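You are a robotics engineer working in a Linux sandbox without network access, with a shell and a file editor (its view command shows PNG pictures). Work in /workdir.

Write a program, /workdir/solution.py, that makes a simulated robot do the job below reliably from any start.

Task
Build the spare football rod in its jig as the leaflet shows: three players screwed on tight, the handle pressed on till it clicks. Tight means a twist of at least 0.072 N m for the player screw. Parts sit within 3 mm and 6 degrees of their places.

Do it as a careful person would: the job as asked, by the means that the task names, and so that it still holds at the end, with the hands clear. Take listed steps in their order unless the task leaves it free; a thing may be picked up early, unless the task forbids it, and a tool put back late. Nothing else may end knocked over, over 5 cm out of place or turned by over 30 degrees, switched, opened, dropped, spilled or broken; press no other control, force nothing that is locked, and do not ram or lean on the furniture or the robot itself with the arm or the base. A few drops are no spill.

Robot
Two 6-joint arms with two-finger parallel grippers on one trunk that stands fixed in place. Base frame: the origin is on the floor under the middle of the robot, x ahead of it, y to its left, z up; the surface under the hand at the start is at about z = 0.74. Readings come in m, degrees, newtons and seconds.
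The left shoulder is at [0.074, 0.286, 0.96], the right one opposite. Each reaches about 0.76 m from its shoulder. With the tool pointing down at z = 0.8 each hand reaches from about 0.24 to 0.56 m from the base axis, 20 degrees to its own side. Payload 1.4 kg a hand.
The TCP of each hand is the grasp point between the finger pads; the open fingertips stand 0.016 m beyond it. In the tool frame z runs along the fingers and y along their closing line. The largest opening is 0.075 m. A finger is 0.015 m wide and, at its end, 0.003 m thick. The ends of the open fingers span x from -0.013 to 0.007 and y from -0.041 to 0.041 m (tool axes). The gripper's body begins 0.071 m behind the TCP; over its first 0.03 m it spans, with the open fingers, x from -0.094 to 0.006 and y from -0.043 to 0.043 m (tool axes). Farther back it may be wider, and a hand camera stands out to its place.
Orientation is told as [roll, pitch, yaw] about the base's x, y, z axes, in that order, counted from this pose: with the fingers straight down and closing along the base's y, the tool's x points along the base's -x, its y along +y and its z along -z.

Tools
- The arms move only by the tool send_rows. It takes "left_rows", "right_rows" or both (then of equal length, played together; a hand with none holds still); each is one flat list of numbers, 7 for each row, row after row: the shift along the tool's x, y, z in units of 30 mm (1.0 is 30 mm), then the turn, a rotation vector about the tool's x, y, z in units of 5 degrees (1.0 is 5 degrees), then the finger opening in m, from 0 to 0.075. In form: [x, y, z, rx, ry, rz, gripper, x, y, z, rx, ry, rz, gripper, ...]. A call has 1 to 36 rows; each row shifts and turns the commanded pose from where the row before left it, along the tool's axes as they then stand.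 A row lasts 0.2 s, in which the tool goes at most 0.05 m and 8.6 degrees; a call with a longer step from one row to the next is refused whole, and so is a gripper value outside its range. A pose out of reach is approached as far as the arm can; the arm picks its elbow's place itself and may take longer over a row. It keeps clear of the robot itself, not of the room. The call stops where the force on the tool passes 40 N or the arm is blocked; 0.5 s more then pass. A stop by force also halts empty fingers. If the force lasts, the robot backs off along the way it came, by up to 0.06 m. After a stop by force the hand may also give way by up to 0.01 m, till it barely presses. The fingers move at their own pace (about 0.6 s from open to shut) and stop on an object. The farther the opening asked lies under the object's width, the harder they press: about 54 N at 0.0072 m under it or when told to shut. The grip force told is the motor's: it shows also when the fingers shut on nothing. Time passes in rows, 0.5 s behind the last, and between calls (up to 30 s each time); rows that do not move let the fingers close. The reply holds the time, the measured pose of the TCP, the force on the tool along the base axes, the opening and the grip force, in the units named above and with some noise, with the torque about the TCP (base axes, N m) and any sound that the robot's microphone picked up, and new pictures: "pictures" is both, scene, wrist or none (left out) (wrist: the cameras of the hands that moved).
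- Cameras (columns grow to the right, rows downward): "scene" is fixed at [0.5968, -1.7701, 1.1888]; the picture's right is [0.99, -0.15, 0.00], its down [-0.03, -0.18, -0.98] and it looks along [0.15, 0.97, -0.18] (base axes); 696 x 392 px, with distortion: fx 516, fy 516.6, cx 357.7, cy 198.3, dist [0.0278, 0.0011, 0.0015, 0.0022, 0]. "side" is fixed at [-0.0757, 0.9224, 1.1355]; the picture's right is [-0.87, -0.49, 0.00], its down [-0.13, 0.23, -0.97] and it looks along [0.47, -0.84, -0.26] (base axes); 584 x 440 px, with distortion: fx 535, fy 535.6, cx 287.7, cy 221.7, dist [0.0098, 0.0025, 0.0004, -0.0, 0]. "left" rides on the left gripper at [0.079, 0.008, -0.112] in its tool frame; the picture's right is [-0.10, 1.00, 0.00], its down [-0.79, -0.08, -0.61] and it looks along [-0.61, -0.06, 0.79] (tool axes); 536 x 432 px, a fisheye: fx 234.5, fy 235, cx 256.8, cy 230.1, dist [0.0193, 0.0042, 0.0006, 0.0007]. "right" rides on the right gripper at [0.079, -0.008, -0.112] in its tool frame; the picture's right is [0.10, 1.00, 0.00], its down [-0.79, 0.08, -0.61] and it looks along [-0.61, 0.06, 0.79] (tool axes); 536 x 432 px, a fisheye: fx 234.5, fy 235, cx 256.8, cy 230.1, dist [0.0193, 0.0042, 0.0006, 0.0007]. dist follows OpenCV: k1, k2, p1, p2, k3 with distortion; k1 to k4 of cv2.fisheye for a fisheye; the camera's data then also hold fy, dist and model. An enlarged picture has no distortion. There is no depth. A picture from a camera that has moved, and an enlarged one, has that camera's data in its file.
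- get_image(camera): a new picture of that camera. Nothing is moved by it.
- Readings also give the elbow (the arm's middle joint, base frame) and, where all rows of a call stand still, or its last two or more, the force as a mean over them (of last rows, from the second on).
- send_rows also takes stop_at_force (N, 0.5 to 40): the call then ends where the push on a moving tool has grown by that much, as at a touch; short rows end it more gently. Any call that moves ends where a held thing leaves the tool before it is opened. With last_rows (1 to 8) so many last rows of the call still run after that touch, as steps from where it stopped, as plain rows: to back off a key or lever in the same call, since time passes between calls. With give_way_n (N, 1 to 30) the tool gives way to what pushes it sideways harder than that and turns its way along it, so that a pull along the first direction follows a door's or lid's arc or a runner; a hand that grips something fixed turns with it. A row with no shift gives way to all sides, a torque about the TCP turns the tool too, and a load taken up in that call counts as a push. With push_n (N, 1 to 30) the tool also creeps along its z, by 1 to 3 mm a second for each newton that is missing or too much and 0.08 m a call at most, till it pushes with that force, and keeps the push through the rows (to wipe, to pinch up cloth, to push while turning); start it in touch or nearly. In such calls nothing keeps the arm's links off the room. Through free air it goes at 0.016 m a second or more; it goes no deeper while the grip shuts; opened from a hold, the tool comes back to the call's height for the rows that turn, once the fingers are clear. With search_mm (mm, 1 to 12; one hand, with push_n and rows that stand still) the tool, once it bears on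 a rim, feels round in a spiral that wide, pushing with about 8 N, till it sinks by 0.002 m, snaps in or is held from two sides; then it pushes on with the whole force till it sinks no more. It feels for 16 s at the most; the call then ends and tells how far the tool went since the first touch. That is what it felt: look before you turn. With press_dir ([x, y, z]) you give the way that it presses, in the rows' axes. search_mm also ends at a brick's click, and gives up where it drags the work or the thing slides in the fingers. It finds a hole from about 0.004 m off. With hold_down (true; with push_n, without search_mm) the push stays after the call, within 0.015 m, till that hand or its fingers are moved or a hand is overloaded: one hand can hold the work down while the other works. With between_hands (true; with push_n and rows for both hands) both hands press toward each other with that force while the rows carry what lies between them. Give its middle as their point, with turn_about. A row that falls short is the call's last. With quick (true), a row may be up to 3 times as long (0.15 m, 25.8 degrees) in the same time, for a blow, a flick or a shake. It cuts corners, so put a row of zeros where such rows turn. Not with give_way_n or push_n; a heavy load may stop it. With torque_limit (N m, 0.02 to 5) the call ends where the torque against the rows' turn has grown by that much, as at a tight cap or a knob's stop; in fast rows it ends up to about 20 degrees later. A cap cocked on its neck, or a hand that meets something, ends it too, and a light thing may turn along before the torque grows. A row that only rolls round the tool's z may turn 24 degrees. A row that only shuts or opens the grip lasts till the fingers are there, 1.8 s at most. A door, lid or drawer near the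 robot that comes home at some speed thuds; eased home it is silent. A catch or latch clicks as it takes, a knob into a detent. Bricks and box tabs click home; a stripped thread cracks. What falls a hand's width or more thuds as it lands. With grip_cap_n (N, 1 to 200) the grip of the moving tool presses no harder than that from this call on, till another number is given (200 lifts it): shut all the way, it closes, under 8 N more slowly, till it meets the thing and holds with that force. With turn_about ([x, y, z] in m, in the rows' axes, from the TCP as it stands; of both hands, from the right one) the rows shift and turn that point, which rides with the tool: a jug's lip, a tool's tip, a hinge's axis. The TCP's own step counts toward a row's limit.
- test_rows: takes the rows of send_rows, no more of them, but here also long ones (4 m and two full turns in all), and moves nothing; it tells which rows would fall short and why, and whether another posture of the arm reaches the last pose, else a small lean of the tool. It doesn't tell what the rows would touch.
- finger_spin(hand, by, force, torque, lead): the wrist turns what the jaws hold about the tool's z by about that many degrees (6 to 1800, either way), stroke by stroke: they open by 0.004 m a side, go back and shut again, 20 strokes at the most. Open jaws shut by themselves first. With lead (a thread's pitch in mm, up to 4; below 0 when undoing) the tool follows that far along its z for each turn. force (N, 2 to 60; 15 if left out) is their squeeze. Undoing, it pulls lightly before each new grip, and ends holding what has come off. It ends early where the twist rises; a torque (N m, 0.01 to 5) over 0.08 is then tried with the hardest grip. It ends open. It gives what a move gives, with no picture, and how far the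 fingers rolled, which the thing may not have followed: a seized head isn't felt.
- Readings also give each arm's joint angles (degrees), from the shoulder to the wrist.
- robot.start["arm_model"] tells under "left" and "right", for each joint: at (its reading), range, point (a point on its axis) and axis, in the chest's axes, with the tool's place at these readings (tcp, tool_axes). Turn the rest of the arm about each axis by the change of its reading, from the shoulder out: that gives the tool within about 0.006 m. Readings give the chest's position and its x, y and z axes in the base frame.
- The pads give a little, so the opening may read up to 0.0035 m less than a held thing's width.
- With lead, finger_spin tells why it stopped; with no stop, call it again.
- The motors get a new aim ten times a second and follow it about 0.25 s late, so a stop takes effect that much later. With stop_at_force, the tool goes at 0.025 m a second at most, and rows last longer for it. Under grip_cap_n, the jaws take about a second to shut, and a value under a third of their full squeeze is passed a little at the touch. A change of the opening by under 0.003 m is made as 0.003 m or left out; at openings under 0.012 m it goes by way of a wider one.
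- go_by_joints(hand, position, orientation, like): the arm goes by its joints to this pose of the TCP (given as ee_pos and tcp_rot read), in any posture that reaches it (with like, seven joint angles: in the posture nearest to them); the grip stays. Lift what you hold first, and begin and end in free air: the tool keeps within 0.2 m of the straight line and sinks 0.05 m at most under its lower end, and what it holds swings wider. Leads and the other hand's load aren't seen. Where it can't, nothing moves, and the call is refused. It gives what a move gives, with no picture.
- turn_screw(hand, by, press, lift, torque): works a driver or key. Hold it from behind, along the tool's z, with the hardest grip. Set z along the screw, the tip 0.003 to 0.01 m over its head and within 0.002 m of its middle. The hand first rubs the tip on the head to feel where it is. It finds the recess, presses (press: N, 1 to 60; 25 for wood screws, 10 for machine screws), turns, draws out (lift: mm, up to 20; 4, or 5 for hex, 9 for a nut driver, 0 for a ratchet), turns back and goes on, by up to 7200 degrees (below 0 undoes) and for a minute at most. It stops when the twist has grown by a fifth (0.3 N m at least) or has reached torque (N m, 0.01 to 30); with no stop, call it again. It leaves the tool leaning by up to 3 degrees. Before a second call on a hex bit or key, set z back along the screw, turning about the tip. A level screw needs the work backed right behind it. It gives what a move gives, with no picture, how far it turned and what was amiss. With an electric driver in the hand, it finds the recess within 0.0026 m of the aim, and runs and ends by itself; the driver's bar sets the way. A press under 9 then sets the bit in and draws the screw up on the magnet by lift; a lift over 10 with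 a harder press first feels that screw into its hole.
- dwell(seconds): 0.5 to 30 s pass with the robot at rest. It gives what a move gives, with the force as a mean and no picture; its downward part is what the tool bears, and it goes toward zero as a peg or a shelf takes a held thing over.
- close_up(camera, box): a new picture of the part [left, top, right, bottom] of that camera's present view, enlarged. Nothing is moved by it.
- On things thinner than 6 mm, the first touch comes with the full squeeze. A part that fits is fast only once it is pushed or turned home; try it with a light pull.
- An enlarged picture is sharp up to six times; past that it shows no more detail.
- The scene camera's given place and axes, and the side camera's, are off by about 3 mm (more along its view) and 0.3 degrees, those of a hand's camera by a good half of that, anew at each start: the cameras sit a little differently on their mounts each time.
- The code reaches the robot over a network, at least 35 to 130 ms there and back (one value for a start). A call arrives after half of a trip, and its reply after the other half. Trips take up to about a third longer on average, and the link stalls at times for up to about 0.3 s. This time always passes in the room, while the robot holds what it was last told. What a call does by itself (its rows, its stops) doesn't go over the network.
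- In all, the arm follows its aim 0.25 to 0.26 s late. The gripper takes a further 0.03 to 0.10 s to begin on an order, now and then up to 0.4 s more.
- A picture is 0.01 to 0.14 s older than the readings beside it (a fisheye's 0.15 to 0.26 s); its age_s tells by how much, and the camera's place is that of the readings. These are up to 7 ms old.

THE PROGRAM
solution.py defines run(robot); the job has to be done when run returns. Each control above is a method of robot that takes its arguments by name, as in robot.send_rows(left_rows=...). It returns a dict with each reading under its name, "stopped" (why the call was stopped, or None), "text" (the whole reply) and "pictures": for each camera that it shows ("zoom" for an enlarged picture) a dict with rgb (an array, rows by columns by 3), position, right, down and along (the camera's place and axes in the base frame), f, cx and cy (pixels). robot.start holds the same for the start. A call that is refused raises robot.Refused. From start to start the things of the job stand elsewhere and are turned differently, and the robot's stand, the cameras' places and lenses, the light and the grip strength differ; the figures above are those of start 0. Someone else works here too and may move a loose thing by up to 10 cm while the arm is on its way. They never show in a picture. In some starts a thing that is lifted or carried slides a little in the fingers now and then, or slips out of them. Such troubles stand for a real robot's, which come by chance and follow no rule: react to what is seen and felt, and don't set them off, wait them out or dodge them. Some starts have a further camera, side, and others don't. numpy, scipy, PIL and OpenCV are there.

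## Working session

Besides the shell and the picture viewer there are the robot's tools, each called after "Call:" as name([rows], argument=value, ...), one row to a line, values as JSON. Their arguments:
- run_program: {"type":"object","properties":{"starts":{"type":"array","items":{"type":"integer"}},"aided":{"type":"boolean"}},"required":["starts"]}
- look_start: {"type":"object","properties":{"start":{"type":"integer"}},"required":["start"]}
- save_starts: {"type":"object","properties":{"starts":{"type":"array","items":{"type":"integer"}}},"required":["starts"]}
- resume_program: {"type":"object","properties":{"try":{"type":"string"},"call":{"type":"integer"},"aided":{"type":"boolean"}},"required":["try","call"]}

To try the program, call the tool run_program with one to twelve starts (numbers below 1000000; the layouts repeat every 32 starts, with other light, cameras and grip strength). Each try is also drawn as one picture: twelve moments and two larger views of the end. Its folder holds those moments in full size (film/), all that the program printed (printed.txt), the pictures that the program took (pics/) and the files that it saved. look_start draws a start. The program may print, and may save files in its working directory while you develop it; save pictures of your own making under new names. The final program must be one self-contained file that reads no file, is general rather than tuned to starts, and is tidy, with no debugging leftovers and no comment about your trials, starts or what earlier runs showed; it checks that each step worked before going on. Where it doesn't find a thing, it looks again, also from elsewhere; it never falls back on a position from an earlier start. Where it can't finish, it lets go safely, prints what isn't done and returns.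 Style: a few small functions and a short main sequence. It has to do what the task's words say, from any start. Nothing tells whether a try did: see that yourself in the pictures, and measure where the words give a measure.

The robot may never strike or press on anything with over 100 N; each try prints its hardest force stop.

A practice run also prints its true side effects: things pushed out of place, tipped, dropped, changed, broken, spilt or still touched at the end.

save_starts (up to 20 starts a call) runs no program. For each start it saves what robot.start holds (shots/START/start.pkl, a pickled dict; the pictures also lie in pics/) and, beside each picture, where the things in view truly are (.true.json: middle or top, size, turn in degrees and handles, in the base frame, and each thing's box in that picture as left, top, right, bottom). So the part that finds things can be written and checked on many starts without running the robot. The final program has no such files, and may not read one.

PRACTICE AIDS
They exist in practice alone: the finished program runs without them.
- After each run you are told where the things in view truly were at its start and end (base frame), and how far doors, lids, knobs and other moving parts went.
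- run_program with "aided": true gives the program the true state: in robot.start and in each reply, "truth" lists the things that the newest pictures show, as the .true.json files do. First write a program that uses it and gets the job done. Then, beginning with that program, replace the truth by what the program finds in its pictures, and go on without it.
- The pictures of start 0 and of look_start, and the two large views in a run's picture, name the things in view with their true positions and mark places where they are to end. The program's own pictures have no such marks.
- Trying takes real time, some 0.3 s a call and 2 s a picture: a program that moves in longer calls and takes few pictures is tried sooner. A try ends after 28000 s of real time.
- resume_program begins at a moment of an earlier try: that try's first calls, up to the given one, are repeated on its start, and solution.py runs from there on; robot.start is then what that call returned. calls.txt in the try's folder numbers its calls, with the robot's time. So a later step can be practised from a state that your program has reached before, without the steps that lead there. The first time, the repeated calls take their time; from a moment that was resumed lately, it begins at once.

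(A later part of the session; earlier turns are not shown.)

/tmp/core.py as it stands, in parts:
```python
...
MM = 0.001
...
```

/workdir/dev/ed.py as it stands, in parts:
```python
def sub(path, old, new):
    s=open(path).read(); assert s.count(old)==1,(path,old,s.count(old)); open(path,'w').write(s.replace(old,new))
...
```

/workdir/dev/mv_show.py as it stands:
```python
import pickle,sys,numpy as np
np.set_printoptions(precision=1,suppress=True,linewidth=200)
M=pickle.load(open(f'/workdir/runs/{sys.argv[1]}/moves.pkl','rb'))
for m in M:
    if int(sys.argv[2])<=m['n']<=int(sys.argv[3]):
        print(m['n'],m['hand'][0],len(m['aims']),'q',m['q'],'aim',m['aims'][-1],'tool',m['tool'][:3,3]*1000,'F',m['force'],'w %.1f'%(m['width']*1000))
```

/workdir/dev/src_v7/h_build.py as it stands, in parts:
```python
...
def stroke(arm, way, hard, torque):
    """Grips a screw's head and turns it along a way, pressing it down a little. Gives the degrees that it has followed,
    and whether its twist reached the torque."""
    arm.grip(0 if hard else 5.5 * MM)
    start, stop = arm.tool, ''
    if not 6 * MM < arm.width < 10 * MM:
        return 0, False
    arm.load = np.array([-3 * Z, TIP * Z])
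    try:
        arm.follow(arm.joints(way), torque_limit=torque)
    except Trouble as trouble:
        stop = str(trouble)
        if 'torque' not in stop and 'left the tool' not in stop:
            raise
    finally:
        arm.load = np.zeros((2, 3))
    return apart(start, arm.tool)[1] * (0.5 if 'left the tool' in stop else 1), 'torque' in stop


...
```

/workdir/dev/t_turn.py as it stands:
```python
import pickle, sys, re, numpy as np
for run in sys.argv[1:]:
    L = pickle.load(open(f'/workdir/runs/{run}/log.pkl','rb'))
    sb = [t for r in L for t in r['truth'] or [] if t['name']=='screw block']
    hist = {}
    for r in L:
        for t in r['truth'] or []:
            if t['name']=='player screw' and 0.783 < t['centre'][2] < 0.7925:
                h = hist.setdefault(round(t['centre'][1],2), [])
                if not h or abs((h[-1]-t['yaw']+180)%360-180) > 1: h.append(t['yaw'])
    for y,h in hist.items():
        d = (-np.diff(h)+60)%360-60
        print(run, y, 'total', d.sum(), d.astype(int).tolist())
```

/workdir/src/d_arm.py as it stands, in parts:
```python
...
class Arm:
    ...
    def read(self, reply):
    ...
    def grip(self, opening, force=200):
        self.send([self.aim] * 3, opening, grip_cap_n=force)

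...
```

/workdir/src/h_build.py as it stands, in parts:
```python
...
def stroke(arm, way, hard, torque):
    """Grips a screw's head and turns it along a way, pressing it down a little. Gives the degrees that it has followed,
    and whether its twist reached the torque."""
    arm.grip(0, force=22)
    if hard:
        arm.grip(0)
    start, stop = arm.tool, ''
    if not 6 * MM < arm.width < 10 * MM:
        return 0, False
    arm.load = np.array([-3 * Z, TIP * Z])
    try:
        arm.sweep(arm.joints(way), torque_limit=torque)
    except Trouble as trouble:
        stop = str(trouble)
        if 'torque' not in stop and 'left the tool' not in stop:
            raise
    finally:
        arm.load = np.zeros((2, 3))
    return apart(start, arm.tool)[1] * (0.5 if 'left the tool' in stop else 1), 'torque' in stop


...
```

```bash
cd /workdir; python3 dev/t_turn.py 051_start26; grep -h " swing " runs/047_start2[2-6]/notes.txt | awk '{print $1,$(NF-1),$NF}' | tr '\n' ';' ; echo; grep STROKE runs/047_start26/notes.txt | awk '{print $(NF-4),$(NF-3),$(NF-1),$NF}' | tr '\n' ';'; echo; python3 dev/mv_show.py 051_start26 1038 1043; grep -A5 "STEP 115" runs/051_start26/notes.txt | cut -c1-140
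```

```text
051_start26 0.23 total 0.0 []
051_start26 -0.15 total 2000.0 [150, 150, 150, 150, 149, 150, 150, 150, 149, 149, 150, 150, 149, 42, 2, 3, 5, 2]
051_start26 0.04 total 2063.0 [105, 105, 104, 104, 105, 104, 104, 105, 27, 106, 104, 105, 104, 106, 104, 104, 104, 104, 105, 81, 11, 23, 11, 13, 10, 5]
[427] 0.0081 13.7;[428] 0.0081 13.6;[504] 0.0083 13.2;[572] 0.0083 13.0;[432] 0.0082 13.2;[494] 0.0082 12.9;[567] 0.0082 13.3;[433] 0.0082 13.6;[434] 0.0082 13.5;[518] 0.0082 13.3;[633] 0.0082 13.7;[531] 0.0082 14.4;[605] 0.0082 14.7;[729] 0.0082 14.8;[400] 0.0083 12.4;[496] 0.0083 12.2;[563] 0.0083 13.1;
0.0079 37.2 False 150;0.0079 36.8 False 300;0.0079 37.4 False 450;0.0079 37.2 False 599;0.0079 19.0 False 749;0.0079 36.2 False 900;0.0079 36.9 False 1050;0.0079 19.2 False 1200;0.0079 34.1 False 1350;0.0079 37.3 False 1500;0.0079 17.3 False 1649;0.0079 36.6 False 1799;0.0076 50.0 False 1949;0.0076 50.2 False 2029;0.0076 50.0 False 2053;0.0076 49.5 True 2059;0.0076 50.2 True 2067;0.0079 36.3 False 150;0.0079 19.1 False 299;0.0079 36.8 False 449;0.0079 19.6 False 599;0.0079 35.9 False 748;0.0079 18.5 False 898;0.0079 36.2 False 1047;0.0079 36.6 False 1197;0.0079 37.1 False 1346;0.0079 36.0 False 1496;0.0076 49.9 False 1645;0.0076 49.8 False 1795;0.0076 49.7 True 1927;0.0076 50.7 True 1970;0.0076 50.1 False 2029;0.0076 50.0 False 2053;0.0076 49.8 False 2077;0.0076 49.7 False 2101;0.0076 49.7 True 2104;0.0076 50.1 True 2106;0.0083 16.4 False 105;0.0079 34.6 False 210;0.0079 36.7 False 316;0.0079 37.0 False 420;0.0079 20.0 False 526;0.0079 36.5 False 630;0.0079 18.8 False 735;0.0079 36.1 False 840;0.0079 37.1 False 945;0.0083 19.4 False 1050;0.0079 34.7 False 1154;0.0079 36.8 False 1260;0.0079 19.4 False 1365;0.0076 35.8 False 1470;0.0076 37.2 False 1575;0.0079 36.7 False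 1679;0.0079 36.4 False 1784;0.0076 36.7 False 1889;0.0076 49.9 False 1994;0.0076 49.9 False 2029;0.0076 50.1 False 2054;0.0076 50.0 False 2078;0.0076 49.8 False 2104;0.0076 49.8 True 2109;0.0076 49.9 False 2134;0.0079 49.0 True 2137;0.0076 49.5 True 2155;
1039 l 8 q [-32.2  60.   52.2  50.2  23.5 -56.4] aim [-32.5  60.8  52.8  49.8  23.  -56.7] tool [-5.6 -2.7 33.5] F [0.3, -0.3, 1.1] w 19.8
1040 l 3 q [-32.2  59.8  53.   49.4  23.5 -56.4] aim [-32.5  60.8  52.8  49.8  23.  -56.7] tool [-5.7 -3.  32.2] F [2.9, -2.4, 4.4] w 7.9
1042 l 21 q [-30.2  51.8  68.7  31.7  13.  -28.6] aim [-23.   60.7  52.4  49.7 -26.2  50.1] tool [-6.6 -0.8 35. ] F [3.2, -2.0, -1.0] w 7.9
1043 l 3 q [-30.2  51.9  68.6  31.8  12.9 -28.6] aim [-30.1  51.9  68.6  31.8  13.  -28.7] tool [-6.7 -1.  34.6] F [-0.3, 0.0, -0.1] w 19.8
[1045] STEP 115 tightening the middle screw clock 1945.2 1792.8
[1049] v31 fix jig 0.97 (0.1 0.5 0.2 | -0.1 0.1 0.0) moved [ 0.1  0.5  0.2 -0.1  0.1  0. ]
[1049] v31 refine front 0.85 (-0.5 -0.2 0.9 | 0.1 2.9 0.1) moved [-0.5 -0.2  0.9  0.1  2.9  0.1]
[1049] v31 refine screw 0.84 (0.4 0.1 21.2 | 175.0 86.9 175.1) moved [-0.6  0.1  0.4 -0.1  3.1  0.3]
[1056] STROKE left 30 25.0 -80.0 gap 2.46 0.002334218940403905 0.0079 34.0 0.165 False 944 
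[1059] v32 fix jig 0.98 (0.2 0.8 0.3 | -0.1 0.1 0.1) moved [ 0.2  0.8  0.3 -0.1  0.1  0.1]
```

```bash
cd /workdir; grep -E "swing|swung|peck|END gap" runs/047_start22/notes.txt | sed -n 5,14p | cut -c1-120; python3 dev/mv_show.py 047_start22 424 448 | awk '{print $1,$2,$3,$NF}' | tr '\n' ';'; echo; python3 dev/mv_show.py 051_start26 890 925 | awk '{print $1,$2,$3,$NF}' | tr '\n' ';'; echo; sed -n 128,136p runs/051_start26/calls.txt
```

```text
[427] swing [2.6 0.5 2.9] [3. 0. 0.] 29.7 [3.5, -1.1, -2.0] 0.0081 13.7
[428] swing [-0.3  1.2  3.4] [7. 0. 2.] 24.1 [2.8, 0.1, -1.3] 0.0081 13.6
[432] swung 24.069277561095614 (-5.6 0.0 9.6 | -180.0 -65.9 -0.0)
[436] peck 0 [-1.7  0.6  2.9  0.4  0.4 -0. ] miss [-1.   0.3 -0.1]
[438] peck 1 [-0.  -0.3 -5.7  0.2  0.2  0.1] miss [-1.   0.2  0.1]
[445] END gap 0.00431294158102173
[504] swing [ 2.1 -1.6  1.4] [3. 0. 0.] 27.0 [5.6, 2.9, -0.9] 0.0083 13.2
[508] swung 27.04631758949011 (-5.4 0.0 9.8 | 180.0 -63.0 -0.0)
[513] peck 0 [-0.5  0.4  4.9  0.5  0.  -0.1] miss [-0.3  0.3  1.1]
[515] peck 1 [-0.   0.6 -4.5  0.3  0.2  0.1] miss [-0.3  0.5  1.3]
424 l 7 7.6;425 l 3 8.3;427 l 9 8.1;428 l 3 8.1;429 l 2 8.1;430 l 3 7.7;432 l 4 7.7;434 l 10 7.7;436 l 8 7.7;438 l 8 7.7;439 l 4 7.7;440 l 3 7.7;442 l 3 20.7;444 l 7 20.7;447 l 16 20.7;
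890 r 8 20.2;892 r 8 20.2;893 r 3 7.6;894 r 3 7.6;895 r 16 7.6;896 r 3 19.4;897 r 10 19.4;899 r 8 19.4;901 r 8 19.4;903 r 8 19.4;905 r 8 19.4;907 r 8 19.4;909 r 8 19.4;910 r 3 7.9;911 r 3 7.9;912 r 5 7.9;913 r 3 19.8;914 r 4 19.8;916 r 8 19.8;918 r 8 19.8;919 r 3 7.6;920 r 3 7.6;921 r 5 7.6;922 r 3 20.5;923 r 4 20.5;925 r 8 20.5;
128 236.1 s send_rows
129 237.3 s send_rows
130 237.6 s close_up
131 237.8 s test_rows
132 240.1 s send_rows
133 240.4 s close_up
134 242.7 s send_rows
135 242.8 s test_rows
136 245.2 s send_rows
```

```bash
cd /workdir; python3 - <<'E'
exec(open('/workdir/dev/ed.py').read())
sub('/workdir/src/h_build.py','''    arm.grip(0, force=22)
    if hard:
        arm.grip(0)
''','''    arm.grip(0 if hard else 5.5 * MM)
''')
E
./build.sh dev/hooks.py; rm -rf dev/src_v8; cp -r src dev/src_v8
```

```text
(no output)
```

Call:
run_program(starts=[96,97,98,99,100,101,102,103,104,105,106,107])

```text
start 96: the program ran to its end; ended at 2196 s after 1215 calls; force stops 0; side effects: none; picture: runs/052_start96/film.png
truly, at the start (base frame, m): drilled steel rod middle [0.651, 0.099, 0.762], turned 90.0 degrees; player back half middle [0.334, 0.304, 0.749], turned -5.0 degrees; player front half middle [0.36, -0.09, 0.747], turned -23.0 degrees; player back half middle [0.346, 0.144, 0.749], turned 101.0 degrees; player front half middle [0.631, -0.278, 0.747], turned 2.0 degrees; player back half middle [0.348, 0.067, 0.749], turned -78.0 degrees; player front half middle [0.373, -0.443, 0.747], turned 83.0 degrees; player screw middle [0.344, -0.223, 0.743], turned -136.0 degrees; player screw middle [0.288, -0.232, 0.743], turned -94.0 degrees; player screw middle [0.339, -0.278, 0.743], turned 148.0 degrees; rod handle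 middle [0.548, -0.288, 0.756], turned -107.0 degrees; screw block middle [0.435, -0.29, 0.75], turned -90.0 degrees; electric cross screwdriver middle [0.55, -0.441, 0.899], turned 0.0 degrees; way bar (green end pushed in: it drives in; red: o middle [0.55, -0.446, 0.848], slid to 0.005 (shut -0.005, open 0.005); electric cross screwdriver shaft middle [0.55, -0.44, 0.795], turned to -0.0 degrees (shut 0.0, open 360.0); tool block middle [0.55, -0.44, 0.775], turned 0.0 degrees
truly, at the end (base frame, m): drilled steel rod middle [0.494, 0.01, 0.784], turned 42.0 degrees; player back half middle [0.475, 0.23, 0.779], turned -90.0 degrees; player front half middle [0.474, 0.231, 0.791], turned -90.0 degrees; player back half middle [0.475, 0.04, 0.779], turned -90.0 degrees; player front half middle [0.474, 0.04, 0.791], turned -90.0 degrees; player back half middle [0.474, -0.15, 0.779], turned -90.0 degrees; player front half middle [0.474, -0.15, 0.791], turned -90.0 degrees; player screw middle [0.495, -0.15, 0.786], turned -39.0 degrees; player screw middle [0.495, 0.04, 0.786], turned -29.0 degrees; player screw middle [0.495, 0.23, 0.786], turned -22.0 degrees; rod handle middle [0.494, -0.295, 0.784], turned 13.0 degrees; electric cross screwdriver middle [0.55, -0.441, 0.899], turned 0.0 degrees; cross screwdriver middle [0.481, 0.425, 0.755], turned 21.0 degrees; way bar (green end pushed in: it drives in; red: o middle [0.55, -0.446, 0.848], slid to 0.005 (shut -0.005, open 0.005); screw block middle [0.435, -0.29, 0.75], turned -90.0 degrees; electric cross screwdriver shaft middle [0.55, -0.44, 0.795], turned to -0.0 degrees (shut 0.0, open 360.0)
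truly, parts that move: way bar (green end pushed in: it drives in; red: o slides from -5 (shut) to 5 (open) mm: 5 at the start, 5 to 5 on the way, 5 at the end; electric cross screwdriver shaft turns from 0 (shut) to 360 (open) degrees: -0 at the start, -0 to -0 on the way, -0 at the end
The rod is built.

start 97: the program ran to its end; ended at 2286 s after 1235 calls; force stops 1, the hardest at 40 N; side effects: none; picture: runs/052_start97/film.png
truly, at the start (base frame, m): drilled steel rod middle [0.632, 0.296, 0.762], turned 95.0 degrees; player back half middle [0.354, 0.423, 0.749], turned 157.0 degrees; player front half middle [0.304, -0.02, 0.747], turned 162.0 degrees; player back half middle [0.333, 0.276, 0.749], turned -153.0 degrees; player front half middle [0.382, -0.03, 0.747], turned 179.0 degrees; player back half middle [0.355, 0.115, 0.749], turned -135.0 degrees; player front half middle [0.355, -0.252, 0.747], turned -176.0 degrees; player screw middle [0.599, -0.102, 0.743], turned 177.0 degrees; player screw middle [0.316, -0.123, 0.743], turned -150.0 degrees; rod handle middle [0.528, -0.181, 0.756], turned -71.0 degrees; screw block middle [0.435, -0.14, 0.75], turned -90.0 degrees; electric cross screwdriver middle [0.55, -0.291, 0.899], turned 0.0 degrees; way bar (green end pushed in: it drives in; red: o middle [0.55, -0.296, 0.848], slid to 0.005 (shut -0.005, open 0.005); electric cross screwdriver shaft middle [0.55, -0.29, 0.795], turned to -0.0 degrees (shut 0.0, open 360.0); tool block middle [0.55, -0.29, 0.775], turned 0.0 degrees; rod rest middle [0.632, 0.296, 0.751], turned -85.0 degrees
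truly, at the end (base frame, m): drilled steel rod middle [0.494, 0.16, 0.784], turned 46.0 degrees; player back half middle [0.475, 0.19, 0.779], turned -90.0 degrees; player front half middle [0.475, 0.38, 0.791], turned -89.0 degrees; player back half middle [0.475, 0.38, 0.779], turned -90.0 degrees; player front half middle [0.475, 0.19, 0.791], turned -90.0 degrees; player back half middle [0.475, 0.0, 0.779], turned -90.0 degrees; player front half middle [0.474, 0.001, 0.791], turned -90.0 degrees; player screw middle [0.495, 0.0, 0.786], turned -54.0 degrees; player screw middle [0.495, 0.38, 0.786], turned 7.0 degrees; rod handle middle [0.494, -0.145, 0.784], turned 178.0 degrees; cross screwdriver middle [0.48, 0.545, 0.755], turned 0.0 degrees; electric cross screwdriver middle [0.55, -0.291, 0.899], turned 0.0 degrees; way bar (green end pushed in: it drives in; red: o middle [0.55, -0.296, 0.848], slid to 0.005 (shut -0.005, open 0.005); electric cross screwdriver shaft middle [0.55, -0.29, 0.795], turned to -0.0 degrees (shut 0.0, open 360.0)
truly, parts that move: way bar (green end pushed in: it drives in; red: o slides from -5 (shut) to 5 (open) mm: 5 at the start, 5 to 5 on the way, 5 at the end; electric cross screwdriver shaft turns from 0 (shut) to 360 (open) degrees: -0 at the start, -0 to -0 on the way, -0 at the end
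setting the left screw: it is not where it was
setting the middle screw: the arm was stopped: stopped in row 1 (right hand): the force on the tool passed its limit at 40 N (the readings are from after the stop); the commanded pose is now the measured one
setting the middle screw: the fingers did not shut on it
The rod is built.

start 98: the program ran to its end; ended at 2564 s after 1516 calls; force stops 0; side effects: none; picture: runs/052_start98/film.png
truly, at the start (base frame, m): drilled steel rod middle [0.645, 0.197, 0.762], turned 89.0 degrees; player back half middle [0.329, 0.484, 0.749], turned -15.0 degrees; player front half middle [0.354, 0.065, 0.747], turned -66.0 degrees; player back half middle [0.358, 0.339, 0.749], turned 19.0 degrees; player front half middle [0.346, -0.051, 0.747], turned -73.0 degrees; player back half middle [0.343, 0.183, 0.749], turned 135.0 degrees; player front half middle [0.386, -0.363, 0.747], turned 80.0 degrees; player screw middle [0.346, -0.162, 0.743], turned -88.0 degrees; player screw middle [0.453, -0.29, 0.743], turned 148.0 degrees; rod handle middle [0.516, -0.16, 0.756], turned -110.0 degrees; cross screwdriver middle [0.483, 0.518, 0.755], turned -11.0 degrees; screw block middle [0.435, -0.19, 0.75], turned -90.0 degrees; electric cross screwdriver middle [0.55, -0.341, 0.899], turned 0.0 degrees; way bar (green end pushed in: it drives in; red: o middle [0.55, -0.346, 0.848], slid to 0.005 (shut -0.005, open 0.005); electric cross screwdriver shaft middle [0.55, -0.34, 0.795], turned to -0.0 degrees (shut 0.0, open 360.0); tool block middle [0.55, -0.34, 0.775], turned 0.0 degrees
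truly, at the end (base frame, m): drilled steel rod middle [0.494, 0.11, 0.784], turned 45.0 degrees; player back half middle [0.475, -0.05, 0.779], turned -90.0 degrees; player front half middle [0.474, 0.33, 0.791], turned -90.0 degrees; player back half middle [0.475, 0.33, 0.779], turned -90.0 degrees; player front half middle [0.475, -0.051, 0.791], turned -90.0 degrees; player back half middle [0.475, 0.14, 0.779], turned -90.0 degrees; player front half middle [0.474, 0.141, 0.791], turned -90.0 degrees; player screw middle [0.495, 0.33, 0.786], turned -75.0 degrees; player screw middle [0.495, -0.05, 0.786], turned -96.0 degrees; rod handle middle [0.494, -0.195, 0.784], turned 0.0 degrees; cross screwdriver middle [0.483, 0.518, 0.755], turned -11.0 degrees; electric cross screwdriver middle [0.55, -0.341, 0.899], turned 0.0 degrees; way bar (green end pushed in: it drives in; red: o middle [0.55, -0.346, 0.848], slid to 0.005 (shut -0.005, open 0.005); electric cross screwdriver shaft middle [0.55, -0.34, 0.795], turned to -0.0 degrees (shut 0.0, open 360.0); tool block middle [0.55, -0.34, 0.775], turned 0.0 degrees; screw block middle [0.435, -0.19, 0.75], turned -90.0 degrees
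truly, parts that move: way bar (green end pushed in: it drives in; red: o slides from -5 (shut) to 5 (open) mm: 5 at the start, 5 to 5 on the way, 5 at the end; electric cross screwdriver shaft turns from 0 (shut) to 360 (open) degrees: -0 at the start, -0 to -0 on the way, -0 at the end
the rod: the arm was stopped: stopped in row 5 (left hand): the held thing left the tool; the commanded pose is now the measured one
the rod: its holes do not stand over the nests
The rod is built.

start 99: the program ran to its end; ended at 2295 s after 1267 calls; force stops 1, the hardest at 40 N; side effects: none; picture: runs/052_start99/film.png
truly, at the start (base frame, m): drilled steel rod middle [0.58, 0.068, 0.762], turned 92.0 degrees; player back half middle [0.253, 0.509, 0.749], turned -171.0 degrees; player front half middle [0.298, -0.001, 0.747], turned 83.0 degrees; player back half middle [0.292, 0.311, 0.749], turned -18.0 degrees; player front half middle [0.293, -0.204, 0.747], turned 65.0 degrees; player back half middle [0.332, 0.117, 0.749], turned -177.0 degrees; player front half middle [0.355, -0.404, 0.747], turned -106.0 degrees; player screw middle [0.285, -0.12, 0.743], turned 143.0 degrees; player screw middle [0.257, -0.32, 0.743], turned 117.0 degrees; player screw middle [0.337, -0.304, 0.743], turned 166.0 degrees; rod handle middle [0.516, -0.234, 0.756], turned -95.0 degrees; screw block middle [0.385, -0.24, 0.75], turned -90.0 degrees; electric cross screwdriver middle [0.5, -0.391, 0.899], turned 0.0 degrees; cross screwdriver middle [0.408, 0.484, 0.755], turned -17.0 degrees; way bar (green end pushed in: it drives in; red: o middle [0.5, -0.396, 0.848], slid to 0.005 (shut -0.005, open 0.005); electric cross screwdriver shaft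 middle [0.5, -0.39, 0.795], turned to -0.0 degrees (shut 0.0, open 360.0)
truly, at the end (base frame, m): drilled steel rod middle [0.444, 0.06, 0.784], turned 50.0 degrees; player back half middle [0.425, 0.09, 0.779], turned -90.0 degrees; player front half middle [0.424, 0.28, 0.791], turned -90.0 degrees; player back half middle [0.425, 0.28, 0.779], turned -90.0 degrees; player front half middle [0.425, 0.091, 0.791], turned -90.0 degrees; player back half middle [0.425, -0.1, 0.779], turned -90.0 degrees; player front half middle [0.424, -0.101, 0.791], turned -91.0 degrees; player screw middle [0.445, 0.28, 0.786], turned -54.0 degrees; player screw middle [0.445, -0.1, 0.786], turned -31.0 degrees; rod handle middle [0.444, -0.245, 0.784], turned 179.0 degrees; cross screwdriver middle [0.408, 0.484, 0.755], turned -17.0 degrees; electric cross screwdriver middle [0.5, -0.391, 0.899], turned 0.0 degrees; way bar (green end pushed in: it drives in; red: o middle [0.5, -0.396, 0.848], slid to 0.005 (shut -0.005, open 0.005); electric cross screwdriver shaft middle [0.5, -0.39, 0.795], turned to -0.0 degrees (shut 0.0, open 360.0); tool block middle [0.5, -0.39, 0.775], turned 0.0 degrees; screw block middle [0.385, -0.24, 0.75], turned -90.0 degrees
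truly, parts that move: way bar (green end pushed in: it drives in; red: o slides from -5 (shut) to 5 (open) mm: 5 at the start, 5 to 5 on the way, 5 at the end; electric cross screwdriver shaft turns from 0 (shut) to 360 (open) degrees: -0 at the start, -0 to -0 on the way, -0 at the end
the left front half: the arm was stopped: stopped in row 10 (right hand): the held thing left the tool; the commanded pose is now the measured one
setting the middle screw: the arm was stopped: stopped in row 4 (right hand): the held thing left the tool; the commanded pose is now the measured one
tightening the right screw: the arm was stopped: stopped in row 8 (right hand): the force on the tool passed its limit at 40 N (the readings are from after the stop); the commanded pose is now the measured one
The rod is built.

start 100: the program ran to its end; ended at 2754 s after 1659 calls; force stops 0; side effects: none; picture: runs/052_start100/film.png
truly, at the start (base frame, m): drilled steel rod middle [0.65, 0.127, 0.762], turned 89.0 degrees; player back half middle [0.333, 0.453, 0.749], turned 18.0 degrees; player front half middle [0.361, 0.014, 0.747], turned -109.0 degrees; player back half middle [0.314, 0.296, 0.749], turned 20.0 degrees; player front half middle [0.331, -0.149, 0.747], turned -177.0 degrees; player back half middle [0.349, 0.136, 0.749], turned -110.0 degrees; player front half middle [0.428, -0.367, 0.747], turned -142.0 degrees; rod handle middle [0.554, -0.236, 0.756], turned -64.0 degrees; electric cross screwdriver middle [0.55, -0.391, 0.899], turned 0.0 degrees; way bar (green end pushed in: it drives in; red: o middle [0.55, -0.396, 0.848], slid to 0.005 (shut -0.005, open 0.005); tool block middle [0.55, -0.39, 0.775], turned 0.0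 degrees; screw block middle [0.435, -0.24, 0.75], turned -90.0 degrees
truly, at the end (base frame, m): drilled steel rod middle [0.495, 0.06, 0.784], turned 4.0 degrees; player back half middle [0.475, -0.1, 0.779], turned -90.0 degrees; player front half middle [0.475, 0.281, 0.791], turned -90.0 degrees; player back half middle [0.475, 0.09, 0.779], turned -90.0 degrees; player front half middle [0.475, 0.09, 0.791], turned -90.0 degrees; player back half middle [0.475, 0.28, 0.779], turned -90.0 degrees; player front half middle [0.475, -0.099, 0.791], turned -90.0 degrees; player screw middle [0.495, 0.28, 0.791], turned -161.0 degrees; player screw middle [0.495, -0.1, 0.791], turned 152.0 degrees; rod handle middle [0.577, -0.261, 0.756], turned -59.0 degrees; electric cross screwdriver middle [0.55, -0.391, 0.899], turned 0.0 degrees; cross screwdriver middle [0.505, 0.474, 0.755], turned -11.0 degrees; way bar (green end pushed in: it drives in; red: o middle [0.55, -0.396, 0.848], slid to 0.005 (shut -0.005, open 0.005); electric cross screwdriver shaft middle [0.55, -0.39, 0.795], turned to -0.0 degrees (shut 0.0, open 360.0); screw block middle [0.435, -0.24, 0.75], turned -90.0 degrees; tool block middle [0.55, -0.39, 0.775], turned 0.0 degrees
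truly, parts that move: way bar (green end pushed in: it drives in; red: o slides from -5 (shut) to 5 (open) mm: 5 at the start, 5 to 5 on the way, 5 at the end; electric cross screwdriver shaft turns from 0 (shut) to 360 (open) degrees: -0 at the start, -0 to -0 on the way, -0 at the end
the rod: the arm was stopped: stopped in row 9 (left hand): the held thing left the tool; the commanded pose is now the measured one
the rod: no grip was found for it
the rod: no grip was found for it
the rod: no grip was found for it
the rod: no grip was found for it
setting the right screw: the fingers did not shut on it
setting the right screw: it is not where it was
setting the middle screw: the part was not found
setting the middle screw: it is not where it was
setting the middle screw: the part was not found
setting the middle screw: it is not where it was
setting the middle screw: the part was not found
setting the middle screw: it is not where it was
setting the middle screw: it is not where it was
setting the middle screw: it is not where it was
setting the middle screw: the part was not found
setting the middle screw: the part was not found
setting the middle screw: it is not where it was
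setting the middle screw: it is not where it was
Not done: setting the middle screw, tightening the left screw, tightening the right screw, tightening the middle screw, the handle.

start 101: the program ran to its end; ended at 2175 s after 1198 calls; force stops 1, the hardest at 40 N; side effects: none; picture: runs/052_start101/film.png
truly, at the start (base frame, m): drilled steel rod middle [0.621, 0.259, 0.762], turned 95.0 degrees; player back half middle [0.35, 0.586, 0.749], turned 162.0 degrees; player front half middle [0.336, 0.13, 0.747], turned 2.0 degrees; player back half middle [0.357, 0.413, 0.749], turned -37.0 degrees; player front half middle [0.355, -0.022, 0.747], turned 19.0 degrees; player back half middle [0.345, 0.286, 0.749], turned 159.0 degrees; player front half middle [0.647, -0.137, 0.747], turned 78.0 degrees; player screw middle [0.348, -0.198, 0.743], turned 120.0 degrees; player screw middle [0.482, -0.019, 0.743], turned -110.0 degrees; player screw middle [0.424, -0.169, 0.743], turned 177.0 degrees; rod handle middle [0.51, -0.123, 0.756], turned -98.0 degrees; screw block middle [0.435, -0.09, 0.75], turned -90.0 degrees; electric cross screwdriver middle [0.55, -0.241, 0.899], turned 0.0 degrees; way bar (green end pushed in: it drives in; red: o middle [0.55, -0.246, 0.848], slid to 0.005 (shut -0.005, open 0.005); electric cross screwdriver shaft middle [0.55, -0.24, 0.795], turned to -0.0 degrees (shut 0.0, open 360.0); tool block middle [0.55, -0.24, 0.775], turned 0.0 degrees
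truly, at the end (base frame, m): drilled steel rod middle [0.495, 0.21, 0.784], turned 74.0 degrees; player back half middle [0.475, 0.24, 0.779], turned -90.0 degrees; player front half middle [0.475, 0.431, 0.791], turned -90.0 degrees; player back half middle [0.475, 0.43, 0.779], turned -90.0 degrees; player front half middle [0.475, 0.05, 0.791], turned -90.0 degrees; player back half middle [0.475, 0.05, 0.779], turned -90.0 degrees; player front half middle [0.475, 0.24, 0.791], turned -90.0 degrees; player screw middle [0.495, 0.05, 0.786], turned -86.0 degrees; player screw middle [0.495, 0.24, 0.786], turned -113.0 degrees; player screw middle [0.495, 0.43, 0.786], turned 6.0 degrees; rod handle middle [0.495, -0.095, 0.784], turned 0.0 degrees; cross screwdriver middle [0.509, 0.637, 0.755], turned -10.0 degrees
truly, parts that move: way bar (green end pushed in: it drives in; red: o slides from -5 (shut) to 5 (open) mm: 5 at the start, 5 to 5 on the way, 5 at the end; electric cross screwdriver shaft turns from 0 (shut) to 360 (open) degrees: -0 at the start, -0 to -0 on the way, -0 at the end
making way for the rod: it is not where it was
tightening the left screw: the arm was stopped: stopped in row 2 (left hand): the force on the tool passed its limit at 40 N (the readings are from after the stop); the commanded pose is now the measured one
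The rod is built.

start 102: the program ran to its end; ended at 1088 s after 647 calls; force stops 0; side effects: none; picture: runs/052_start102/film.png
truly, at the start (base frame, m): drilled steel rod middle [0.632, 0.113, 0.762], turned 86.0 degrees; player back half middle [0.334, 0.409, 0.749], turned 27.0 degrees; player front half middle [0.344, -0.107, 0.747], turned 63.0 degrees; player back half middle [0.344, 0.215, 0.749], turned 78.0 degrees; player front half middle [0.337, -0.213, 0.747], turned -74.0 degrees; player back half middle [0.339, 0.026, 0.749], turned 168.0 degrees; player front half middle [0.438, -0.428, 0.747], turned -145.0 degrees; player screw middle [0.426, -0.338, 0.743], turned -151.0 degrees; player screw middle [0.477, -0.211, 0.743], turned 170.0 degrees; rod handle middle [0.555, -0.205, 0.756], turned -72.0 degrees; screw block middle [0.435, -0.24, 0.75], turned -90.0 degrees; electric cross screwdriver middle [0.55, -0.391, 0.899], turned 0.0 degrees; way bar (green end pushed in: it drives in; red: o middle [0.55, -0.395, 0.848], slid to 0.005 (shut -0.005, open 0.005); electric cross screwdriver shaft middle [0.55, -0.39, 0.795], turned to -0.0 degrees (shut 0.0, open 360.0); tool block middle [0.55, -0.39, 0.775], turned 0.0 degrees; rod rest middle [0.632, 0.113, 0.751], turned -94.0 degrees
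truly, at the end (base frame, m): drilled steel rod middle [0.671, 0.112, 0.748], turned 177.0 degrees; player back half middle [0.475, 0.28, 0.779], turned -90.0 degrees; player front half middle [0.344, -0.107, 0.747], turned 63.0 degrees; player back half middle [0.475, 0.09, 0.779], turned -90.0 degrees; player front half middle [0.337, -0.213, 0.747], turned -74.0 degrees; player back half middle [0.475, -0.1, 0.779], turned -90.0 degrees; player front half middle [0.438, -0.428, 0.747], turned -145.0 degrees; player screw middle [0.426, -0.338, 0.743], turned -151.0 degrees; player screw middle [0.376, -0.26, 0.743], turned 173.0 degrees; rod handle middle [0.555, -0.26, 0.756], turned 60.0 degrees; cross screwdriver middle [0.499, 0.473, 0.755], turned -1.0 degrees; electric cross screwdriver middle [0.55, -0.391, 0.899], turned 0.0 degrees; way bar (green end pushed in: it drives in; red: o middle [0.55, -0.395, 0.848], slid to 0.005 (shut -0.005, open 0.005); screw block middle [0.435, -0.24, 0.75], turned -90.0 degrees; electric cross screwdriver shaft middle [0.55, -0.39, 0.795], turned to -0.0 degrees (shut 0.0, open 360.0); tool block middle [0.55, -0.39, 0.775], turned 0.0 degrees
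truly, parts that move: way bar (green end pushed in: it drives in; red: o slides from -5 (shut) to 5 (open) mm: 5 at the start, 5 to 5 on the way, 5 at the end; electric cross screwdriver shaft turns from 0 (shut) to 360 (open) degrees: -0 at the start, -0 to -0 on the way, -0 at the end
the rod: the arm was stopped: stopped in row 8 (left hand): the held thing left the tool; the commanded pose is now the measured one
the rod: no grip was found for it
the rod: no grip was found for it
the rod: no grip was found for it
the rod: no grip was found for it
the rod: no grip was found for it
the rod: no grip was found for it
the rod: no grip was found for it
the rod: no grip was found for it
the rod: no grip was found for it
the rod: no grip was found for it
the rod: no grip was found for it
Not done: the rod, the left front half, the right front half, the middle front half, setting the left screw, setting the right screw, setting the middle screw, tightening the left screw, tightening the right screw, tightening the middle screw, the handle.

start 103: the program ran to its end; ended at 1212 s after 777 calls; force stops 0; side effects: none; picture: runs/052_start103/film.png
truly, at the start (base frame, m): drilled steel rod middle [0.605, 0.24, 0.762], turned 90.0 degrees; player back half middle [0.33, 0.541, 0.749], turned 0.0 degrees; player front half middle [0.356, 0.115, 0.747], turned -10.0 degrees; player back half middle [0.377, 0.261, 0.749], turned -17.0 degrees; player front half middle [0.365, -0.02, 0.747], turned -9.0 degrees; player back half middle [0.655, 0.168, 0.749], turned -180.0 degrees; player front half middle [0.368, -0.337, 0.747], turned -151.0 degrees; player screw middle [0.305, -0.142, 0.743], turned -69.0 degrees; player screw middle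 [0.502, -0.105, 0.743], turned 7.0 degrees; player screw middle [0.649, -0.056, 0.743], turned -115.0 degrees; rod handle middle [0.593, -0.158, 0.756], turned -73.0 degrees; screw block middle [0.435, -0.14, 0.75], turned -90.0 degrees; electric cross screwdriver middle [0.55, -0.291, 0.899], turned 0.0 degrees; cross screwdriver middle [0.477, 0.537, 0.755], turned 20.0 degrees; way bar (green end pushed in: it drives in; red: o middle [0.55, -0.295, 0.848], slid to 0.005 (shut -0.005, open 0.005); electric cross screwdriver shaft middle [0.55, -0.29, 0.795], turned to -0.0 degrees (shut 0.0, open 360.0)
truly, at the end (base frame, m): drilled steel rod middle [0.599, 0.24, 0.762], turned -2.0 degrees; player back half middle [0.475, 0.381, 0.779], turned -90.0 degrees; player front half middle [0.356, 0.115, 0.747], turned -10.0 degrees; player back half middle [0.475, 0.0, 0.779], turned -90.0 degrees; player front half middle [0.365, -0.02, 0.747], turned -9.0 degrees; player back half middle [0.628, 0.168, 0.749], turned 178.0 degrees; player front half middle [0.368, -0.337, 0.747], turned -151.0 degrees; player screw middle [0.305, -0.142, 0.743], turned -69.0 degrees; player screw middle [0.502, -0.105, 0.743], turned 7.0 degrees; player screw middle [0.649, -0.056, 0.743], turned -115.0 degrees; rod handle middle [0.593, -0.158, 0.756], turned -73.0 degrees; cross screwdriver middle [0.477, 0.537, 0.755], turned 20.0 degrees; electric cross screwdriver middle [0.55, -0.291, 0.899], turned 0.0 degrees; way bar (green end pushed in: it drives in; red: o middle [0.55, -0.295, 0.848], slid to 0.005 (shut -0.005, open 0.005); electric cross screwdriver shaft middle [0.55, -0.29, 0.795], turned to -0.0 degrees (shut 0.0, open 360.0)
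truly, parts that move: way bar (green end pushed in: it drives in; red: o slides from -5 (shut) to 5 (open) mm: 5 at the start, 5 to 5 on the way, 5 at the end; electric cross screwdriver shaft turns from 0 (shut) to 360 (open) degrees: -0 at the start, -0 to -0 on the way, -0 at the end
the right back half: it did not go in
the middle back half: no hand gets at it
the middle back half: no hand gets at it
the middle back half: no hand gets at it
the middle back half: the part was not found
the middle back half: the part was not found
the middle back half: the part was not found
the middle back half: the part was not found
the middle back half: the part was not found
the middle back half: the part was not found
the middle back half: the part was not found
the middle back half: the part was not found
the middle back half: the part was not found
Not done: the middle back half, making way for the rod, the rod, the left front half, the right front half, the middle front half, setting the left screw, setting the right screw, setting the middle screw, tightening the left screw, tightening the right screw, tightening the middle screw, the handle.

start 104: the program ran to its end; ended at 2109 s after 1178 calls; force stops 0; side effects: none; picture: runs/052_start104/film.png
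truly, at the start (base frame, m): drilled steel rod middle [0.628, 0.077, 0.762], turned 90.0 degrees; player back half middle [0.331, 0.53, 0.749], turned 176.0 degrees; player front half middle [0.347, -0.039, 0.747], turned -81.0 degrees; player back half middle [0.324, 0.357, 0.749], turned 1.0 degrees; player front half middle [0.349, -0.166, 0.747], turned 0.0 degrees; player back half middle [0.379, 0.093, 0.749], turned 10.0 degrees; player front half middle [0.354, -0.348, 0.747], turned -175.0 degrees; player screw middle [0.43, -0.426, 0.743], turned 162.0 degrees; player screw middle [0.617, -0.256, 0.743], turned -68.0 degrees; player screw middle [0.405, -0.368, 0.743], turned 166.0 degrees; rod handle middle [0.522, -0.228, 0.756], turned -83.0 degrees; cross screwdriver middle [0.49, 0.481, 0.755], turned -23.0 degrees; electric cross screwdriver middle [0.55, -0.391, 0.899], turned 0.0 degrees; way bar (green end pushed in: it drives in; red: o middle [0.55, -0.396, 0.848], slid to 0.005 (shut -0.005, open 0.005); electric cross screwdriver shaft middle [0.55, -0.39, 0.795], turned to -0.0 degrees (shut 0.0, open 360.0); tool block middle [0.55, -0.39, 0.775], turned 0.0 degrees
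truly, at the end (base frame, m): drilled steel rod middle [0.495, 0.06, 0.784], turned 162.0 degrees; player back half middle [0.475, 0.09, 0.779], turned -90.0 degrees; player front half middle [0.475, 0.281, 0.791], turned -90.0 degrees; player back half middle [0.475, 0.28, 0.779], turned -90.0 degrees; player front half middle [0.474, -0.1, 0.791], turned -89.0 degrees; player back half middle [0.475, -0.1, 0.779], turned -90.0 degrees; player front half middle [0.475, 0.09, 0.791], turned -90.0 degrees; player screw middle [0.495, -0.1, 0.786], turned -32.0 degrees; player screw middle [0.495, 0.09, 0.786], turned -132.0 degrees; player screw middle [0.495, 0.28, 0.786], turned -18.0 degrees; rod handle middle [0.494, -0.245, 0.784], turned 179.0 degrees; cross screwdriver middle [0.49, 0.481, 0.755], turned -23.0 degrees; electric cross screwdriver middle [0.55, -0.391, 0.899], turned 0.0 degrees; way bar (green end pushed in: it drives in; red: o middle [0.55, -0.396, 0.848], slid to 0.005 (shut -0.005, open 0.005); screw block middle [0.435, -0.24, 0.75], turned -90.0 degrees; electric cross screwdriver shaft middle [0.55, -0.39, 0.795], turned to -0.0 degrees (shut 0.0, open 360.0)
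truly, parts that move: way bar (green end pushed in: it drives in; red: o slides from -5 (shut) to 5 (open) mm: 5 at the start, 5 to 5 on the way, 5 at the end; electric cross screwdriver shaft turns from 0 (shut) to 360 (open) degrees: -0 at the start, -0 to -0 on the way, -0 at the end
The rod is built.

start 105: the program ran to its end; ended at 2423 s after 1365 calls; force stops 0; side effects: none; picture: runs/052_start105/film.png
truly, at the start (base frame, m): drilled steel rod middle [0.596, 0.031, 0.762], turned 91.0 degrees; player back half middle [0.366, 0.405, 0.749], turned -1.0 degrees; player front half middle [0.362, -0.229, 0.747], turned 21.0 degrees; player back half middle [0.343, 0.222, 0.749], turned 94.0 degrees; player front half middle [0.302, -0.05, 0.747], turned -175.0 degrees; player back half middle [0.373, 0.109, 0.749], turned -154.0 degrees; player front half middle [0.296, -0.25, 0.747], turned -178.0 degrees; player screw middle [0.42, -0.381, 0.743], turned -9.0 degrees; player screw middle [0.372, -0.399, 0.743], turned -153.0 degrees; rod handle middle [0.519, -0.328, 0.756], turned -81.0 degrees; screw block middle [0.435, -0.29, 0.75], turned -90.0 degrees; electric cross screwdriver middle [0.55, -0.441, 0.899], turned 0.0 degrees; cross screwdriver middle [0.536, 0.419, 0.755], turned -6.0 degrees; way bar (green end pushed in: it drives in; red: o middle [0.55, -0.446, 0.848], slid to 0.005 (shut -0.005, open 0.005); electric cross screwdriver shaft middle [0.55, -0.44, 0.795], turned to -0.0 degrees (shut 0.0, open 360.0); tool block middle [0.55, -0.44, 0.775], turned 0.0 degrees
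truly, at the end (base frame, m): drilled steel rod middle [0.495, 0.01, 0.784], turned 51.0 degrees; player back half middle [0.475, 0.23, 0.779], turned -90.0 degrees; player front half middle [0.475, -0.149, 0.791], turned -90.0 degrees; player back half middle [0.475, 0.04, 0.779], turned -90.0 degrees; player front half middle [0.475, 0.23, 0.791], turned -90.0 degrees; player back half middle [0.475, -0.15, 0.779], turned -90.0 degrees; player front half middle [0.475, 0.04, 0.791], turned -90.0 degrees; player screw middle [0.495, -0.15, 0.786], turned 174.0 degrees; player screw middle [0.495, 0.23, 0.786], turned -22.0 degrees; rod handle middle [0.495, -0.295, 0.784], turned 179.0 degrees; electric cross screwdriver middle [0.55, -0.441, 0.899], turned 0.0 degrees; way bar (green end pushed in: it drives in; red: o middle [0.55, -0.446, 0.848], slid to 0.005 (shut -0.005, open 0.005); screw block middle [0.435, -0.29, 0.75], turned -90.0 degrees; electric cross screwdriver shaft middle [0.55, -0.44, 0.795], turned to -0.0 degrees (shut 0.0, open 360.0); cross screwdriver middle [0.536, 0.419, 0.755], turned -6.0 degrees; tool block middle [0.55, -0.44, 0.775], turned 0.0 degrees
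truly, parts that move: way bar (green end pushed in: it drives in; red: o slides from -5 (shut) to 5 (open) mm: 5 at the start, 5 to 5 on the way, 5 at the end; electric cross screwdriver shaft turns from 0 (shut) to 360 (open) degrees: -0 at the start, -0 to -0 on the way, -0 at the end
setting the right screw: it is not where it was
The rod is built.

start 106: the program ran to its end; ended at 3621 s after 2052 calls; force stops 0; side effects: none; picture: runs/052_start106/film.png
truly, at the start (base frame, m): drilled steel rod middle [0.674, 0.071, 0.762], turned 91.0 degrees; player back half middle [0.467, 0.413, 0.749], turned -75.0 degrees; player front half middle [0.383, -0.037, 0.747], turned -143.0 degrees; player back half middle [0.417, 0.281, 0.749], turned 17.0 degrees; player front half middle [0.405, -0.215, 0.747], turned -6.0 degrees; player back half middle [0.406, 0.089, 0.749], turned -151.0 degrees; player front half middle [0.468, -0.379, 0.747], turned 116.0 degrees; player screw middle [0.488, -0.316, 0.743], turned -121.0 degrees; player screw middle [0.35, -0.177, 0.743], turned 140.0 degrees; rod handle middle [0.601, -0.274, 0.756], turned -93.0 degrees; screw block middle [0.485, -0.24, 0.75], turned -90.0 degrees; electric cross screwdriver middle [0.6, -0.391, 0.899], turned 0.0 degrees; way bar (green end pushed in: it drives in; red: o middle [0.6, -0.396, 0.848], slid to 0.005 (shut -0.005, open 0.005); electric cross screwdriver shaft middle [0.6, -0.39, 0.795], turned to -0.0 degrees (shut 0.0, open 360.0); tool block middle [0.6, -0.39, 0.775], turned 0.0 degrees; cross screwdriver middle [0.645, 0.474, 0.755], turned 20.0 degrees
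truly, at the end (base frame, m): drilled steel rod middle [0.545, 0.06, 0.784], turned 23.0 degrees; player back half middle [0.525, 0.09, 0.779], turned -90.0 degrees; player front half middle [0.526, 0.28, 0.791], turned -90.0 degrees; player back half middle [0.525, 0.28, 0.779], turned -90.0 degrees; player front half middle [0.524, -0.1, 0.791], turned -91.0 degrees; player back half middle [0.525, -0.1, 0.779], turned -90.0 degrees; player front half middle [0.525, 0.09, 0.791], turned -89.0 degrees; player screw middle [0.545, -0.1, 0.786], turned -13.0 degrees; player screw middle [0.545, 0.28, 0.786], turned -24.0 degrees; rod handle middle [0.544, -0.245, 0.784], turned 178.0 degrees; electric cross screwdriver middle [0.6, -0.391, 0.899], turned 0.0 degrees; way bar (green end pushed in: it drives in; red: o middle [0.6, -0.396, 0.848], slid to 0.005 (shut -0.005, open 0.005); screw block middle [0.485, -0.24, 0.75], turned -90.0 degrees
truly, parts that move: way bar (green end pushed in: it drives in; red: o slides from -5 (shut) to 5 (open) mm: 5 at the start, 5 to 5 on the way, 5 at the end; electric cross screwdriver shaft turns from 0 (shut) to 360 (open) degrees: -0 at the start, -0 to -0 on the way, -0 at the end
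the middle front half: it is not where it was
setting the middle screw: it is not where it was
setting the middle screw: it is not where it was
setting the middle screw: it is not where it was
setting the middle screw: it is not where it was
setting the middle screw: the arm was stopped: stopped in row 11 (left hand): the held thing left the tool; the commanded pose is now the measured one
setting the middle screw: it is not where it was
setting the middle screw: it is not where it was
setting the middle screw: it is not where it was
setting the middle screw: it is not where it was
setting the middle screw: it is not where it was
The rod is built.

start 107: the program ran to its end; ended at 2383 s after 1409 calls; force stops 0; side effects: none; picture: runs/052_start107/film.png
truly, at the start (base frame, m): drilled steel rod middle [0.687, 0.099, 0.762], turned 90.0 degrees; player back half middle [0.353, 0.219, 0.749], turned -20.0 degrees; player front half middle [0.359, -0.157, 0.747], turned -13.0 degrees; player back half middle [0.432, 0.254, 0.749], turned 174.0 degrees; player front half middle [0.427, -0.168, 0.747], turned 172.0 degrees; player back half middle [0.387, 0.063, 0.749], turned 127.0 degrees; player front half middle [0.4, -0.399, 0.747], turned 156.0 degrees; player screw middle [0.405, -0.297, 0.743], turned -98.0 degrees; player screw middle [0.633, -0.159, 0.743], turned -103.0 degrees; player screw middle [0.359, -0.017, 0.743], turned -109.0 degrees; rod handle middle [0.564, -0.224, 0.756], turned -78.0 degrees; screw block middle [0.485, -0.24, 0.75], turned -90.0 degrees; electric cross screwdriver middle [0.6, -0.391, 0.899], turned 0.0 degrees; way bar (green end pushed in: it drives in; red: o middle [0.6, -0.396, 0.848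], slid to 0.005 (shut -0.005, open 0.005); tool block middle [0.6, -0.39, 0.775], turned 0.0 degrees
truly, at the end (base frame, m): drilled steel rod middle [0.544, 0.06, 0.784], turned 21.0 degrees; player back half middle [0.525, 0.28, 0.779], turned -90.0 degrees; player front half middle [0.524, -0.1, 0.791], turned -90.0 degrees; player back half middle [0.525, 0.09, 0.779], turned -90.0 degrees; player front half middle [0.524, 0.28, 0.791], turned -90.0 degrees; player back half middle [0.524, -0.1, 0.779], turned -90.0 degrees; player front half middle [0.524, 0.09, 0.791], turned -91.0 degrees; player screw middle [0.544, -0.1, 0.786], turned -147.0 degrees; player screw middle [0.545, 0.28, 0.786], turned -67.0 degrees; rod handle middle [0.544, -0.245, 0.784], turned 179.0 degrees; electric cross screwdriver middle [0.6, -0.391, 0.899], turned 0.0 degrees; way bar (green end pushed in: it drives in; red: o middle [0.6, -0.396, 0.848], slid to 0.005 (shut -0.005, open 0.005); cross screwdriver middle [0.574, 0.472, 0.755], turned 16.0 degrees; screw block middle [0.485, -0.24, 0.75], turned -90.0 degrees; electric cross screwdriver shaft middle [0.6, -0.39, 0.795], turned to -0.0 degrees (shut 0.0, open 360.0)
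truly, parts that move: way bar (green end pushed in: it drives in; red: o slides from -5 (shut) to 5 (open) mm: 5 at the start, 5 to 5 on the way, 5 at the end; electric cross screwdriver shaft turns from 0 (shut) to 360 (open) degrees: -0 at the start, -0 to -0 on the way, -0 at the end
The rod is built.
```

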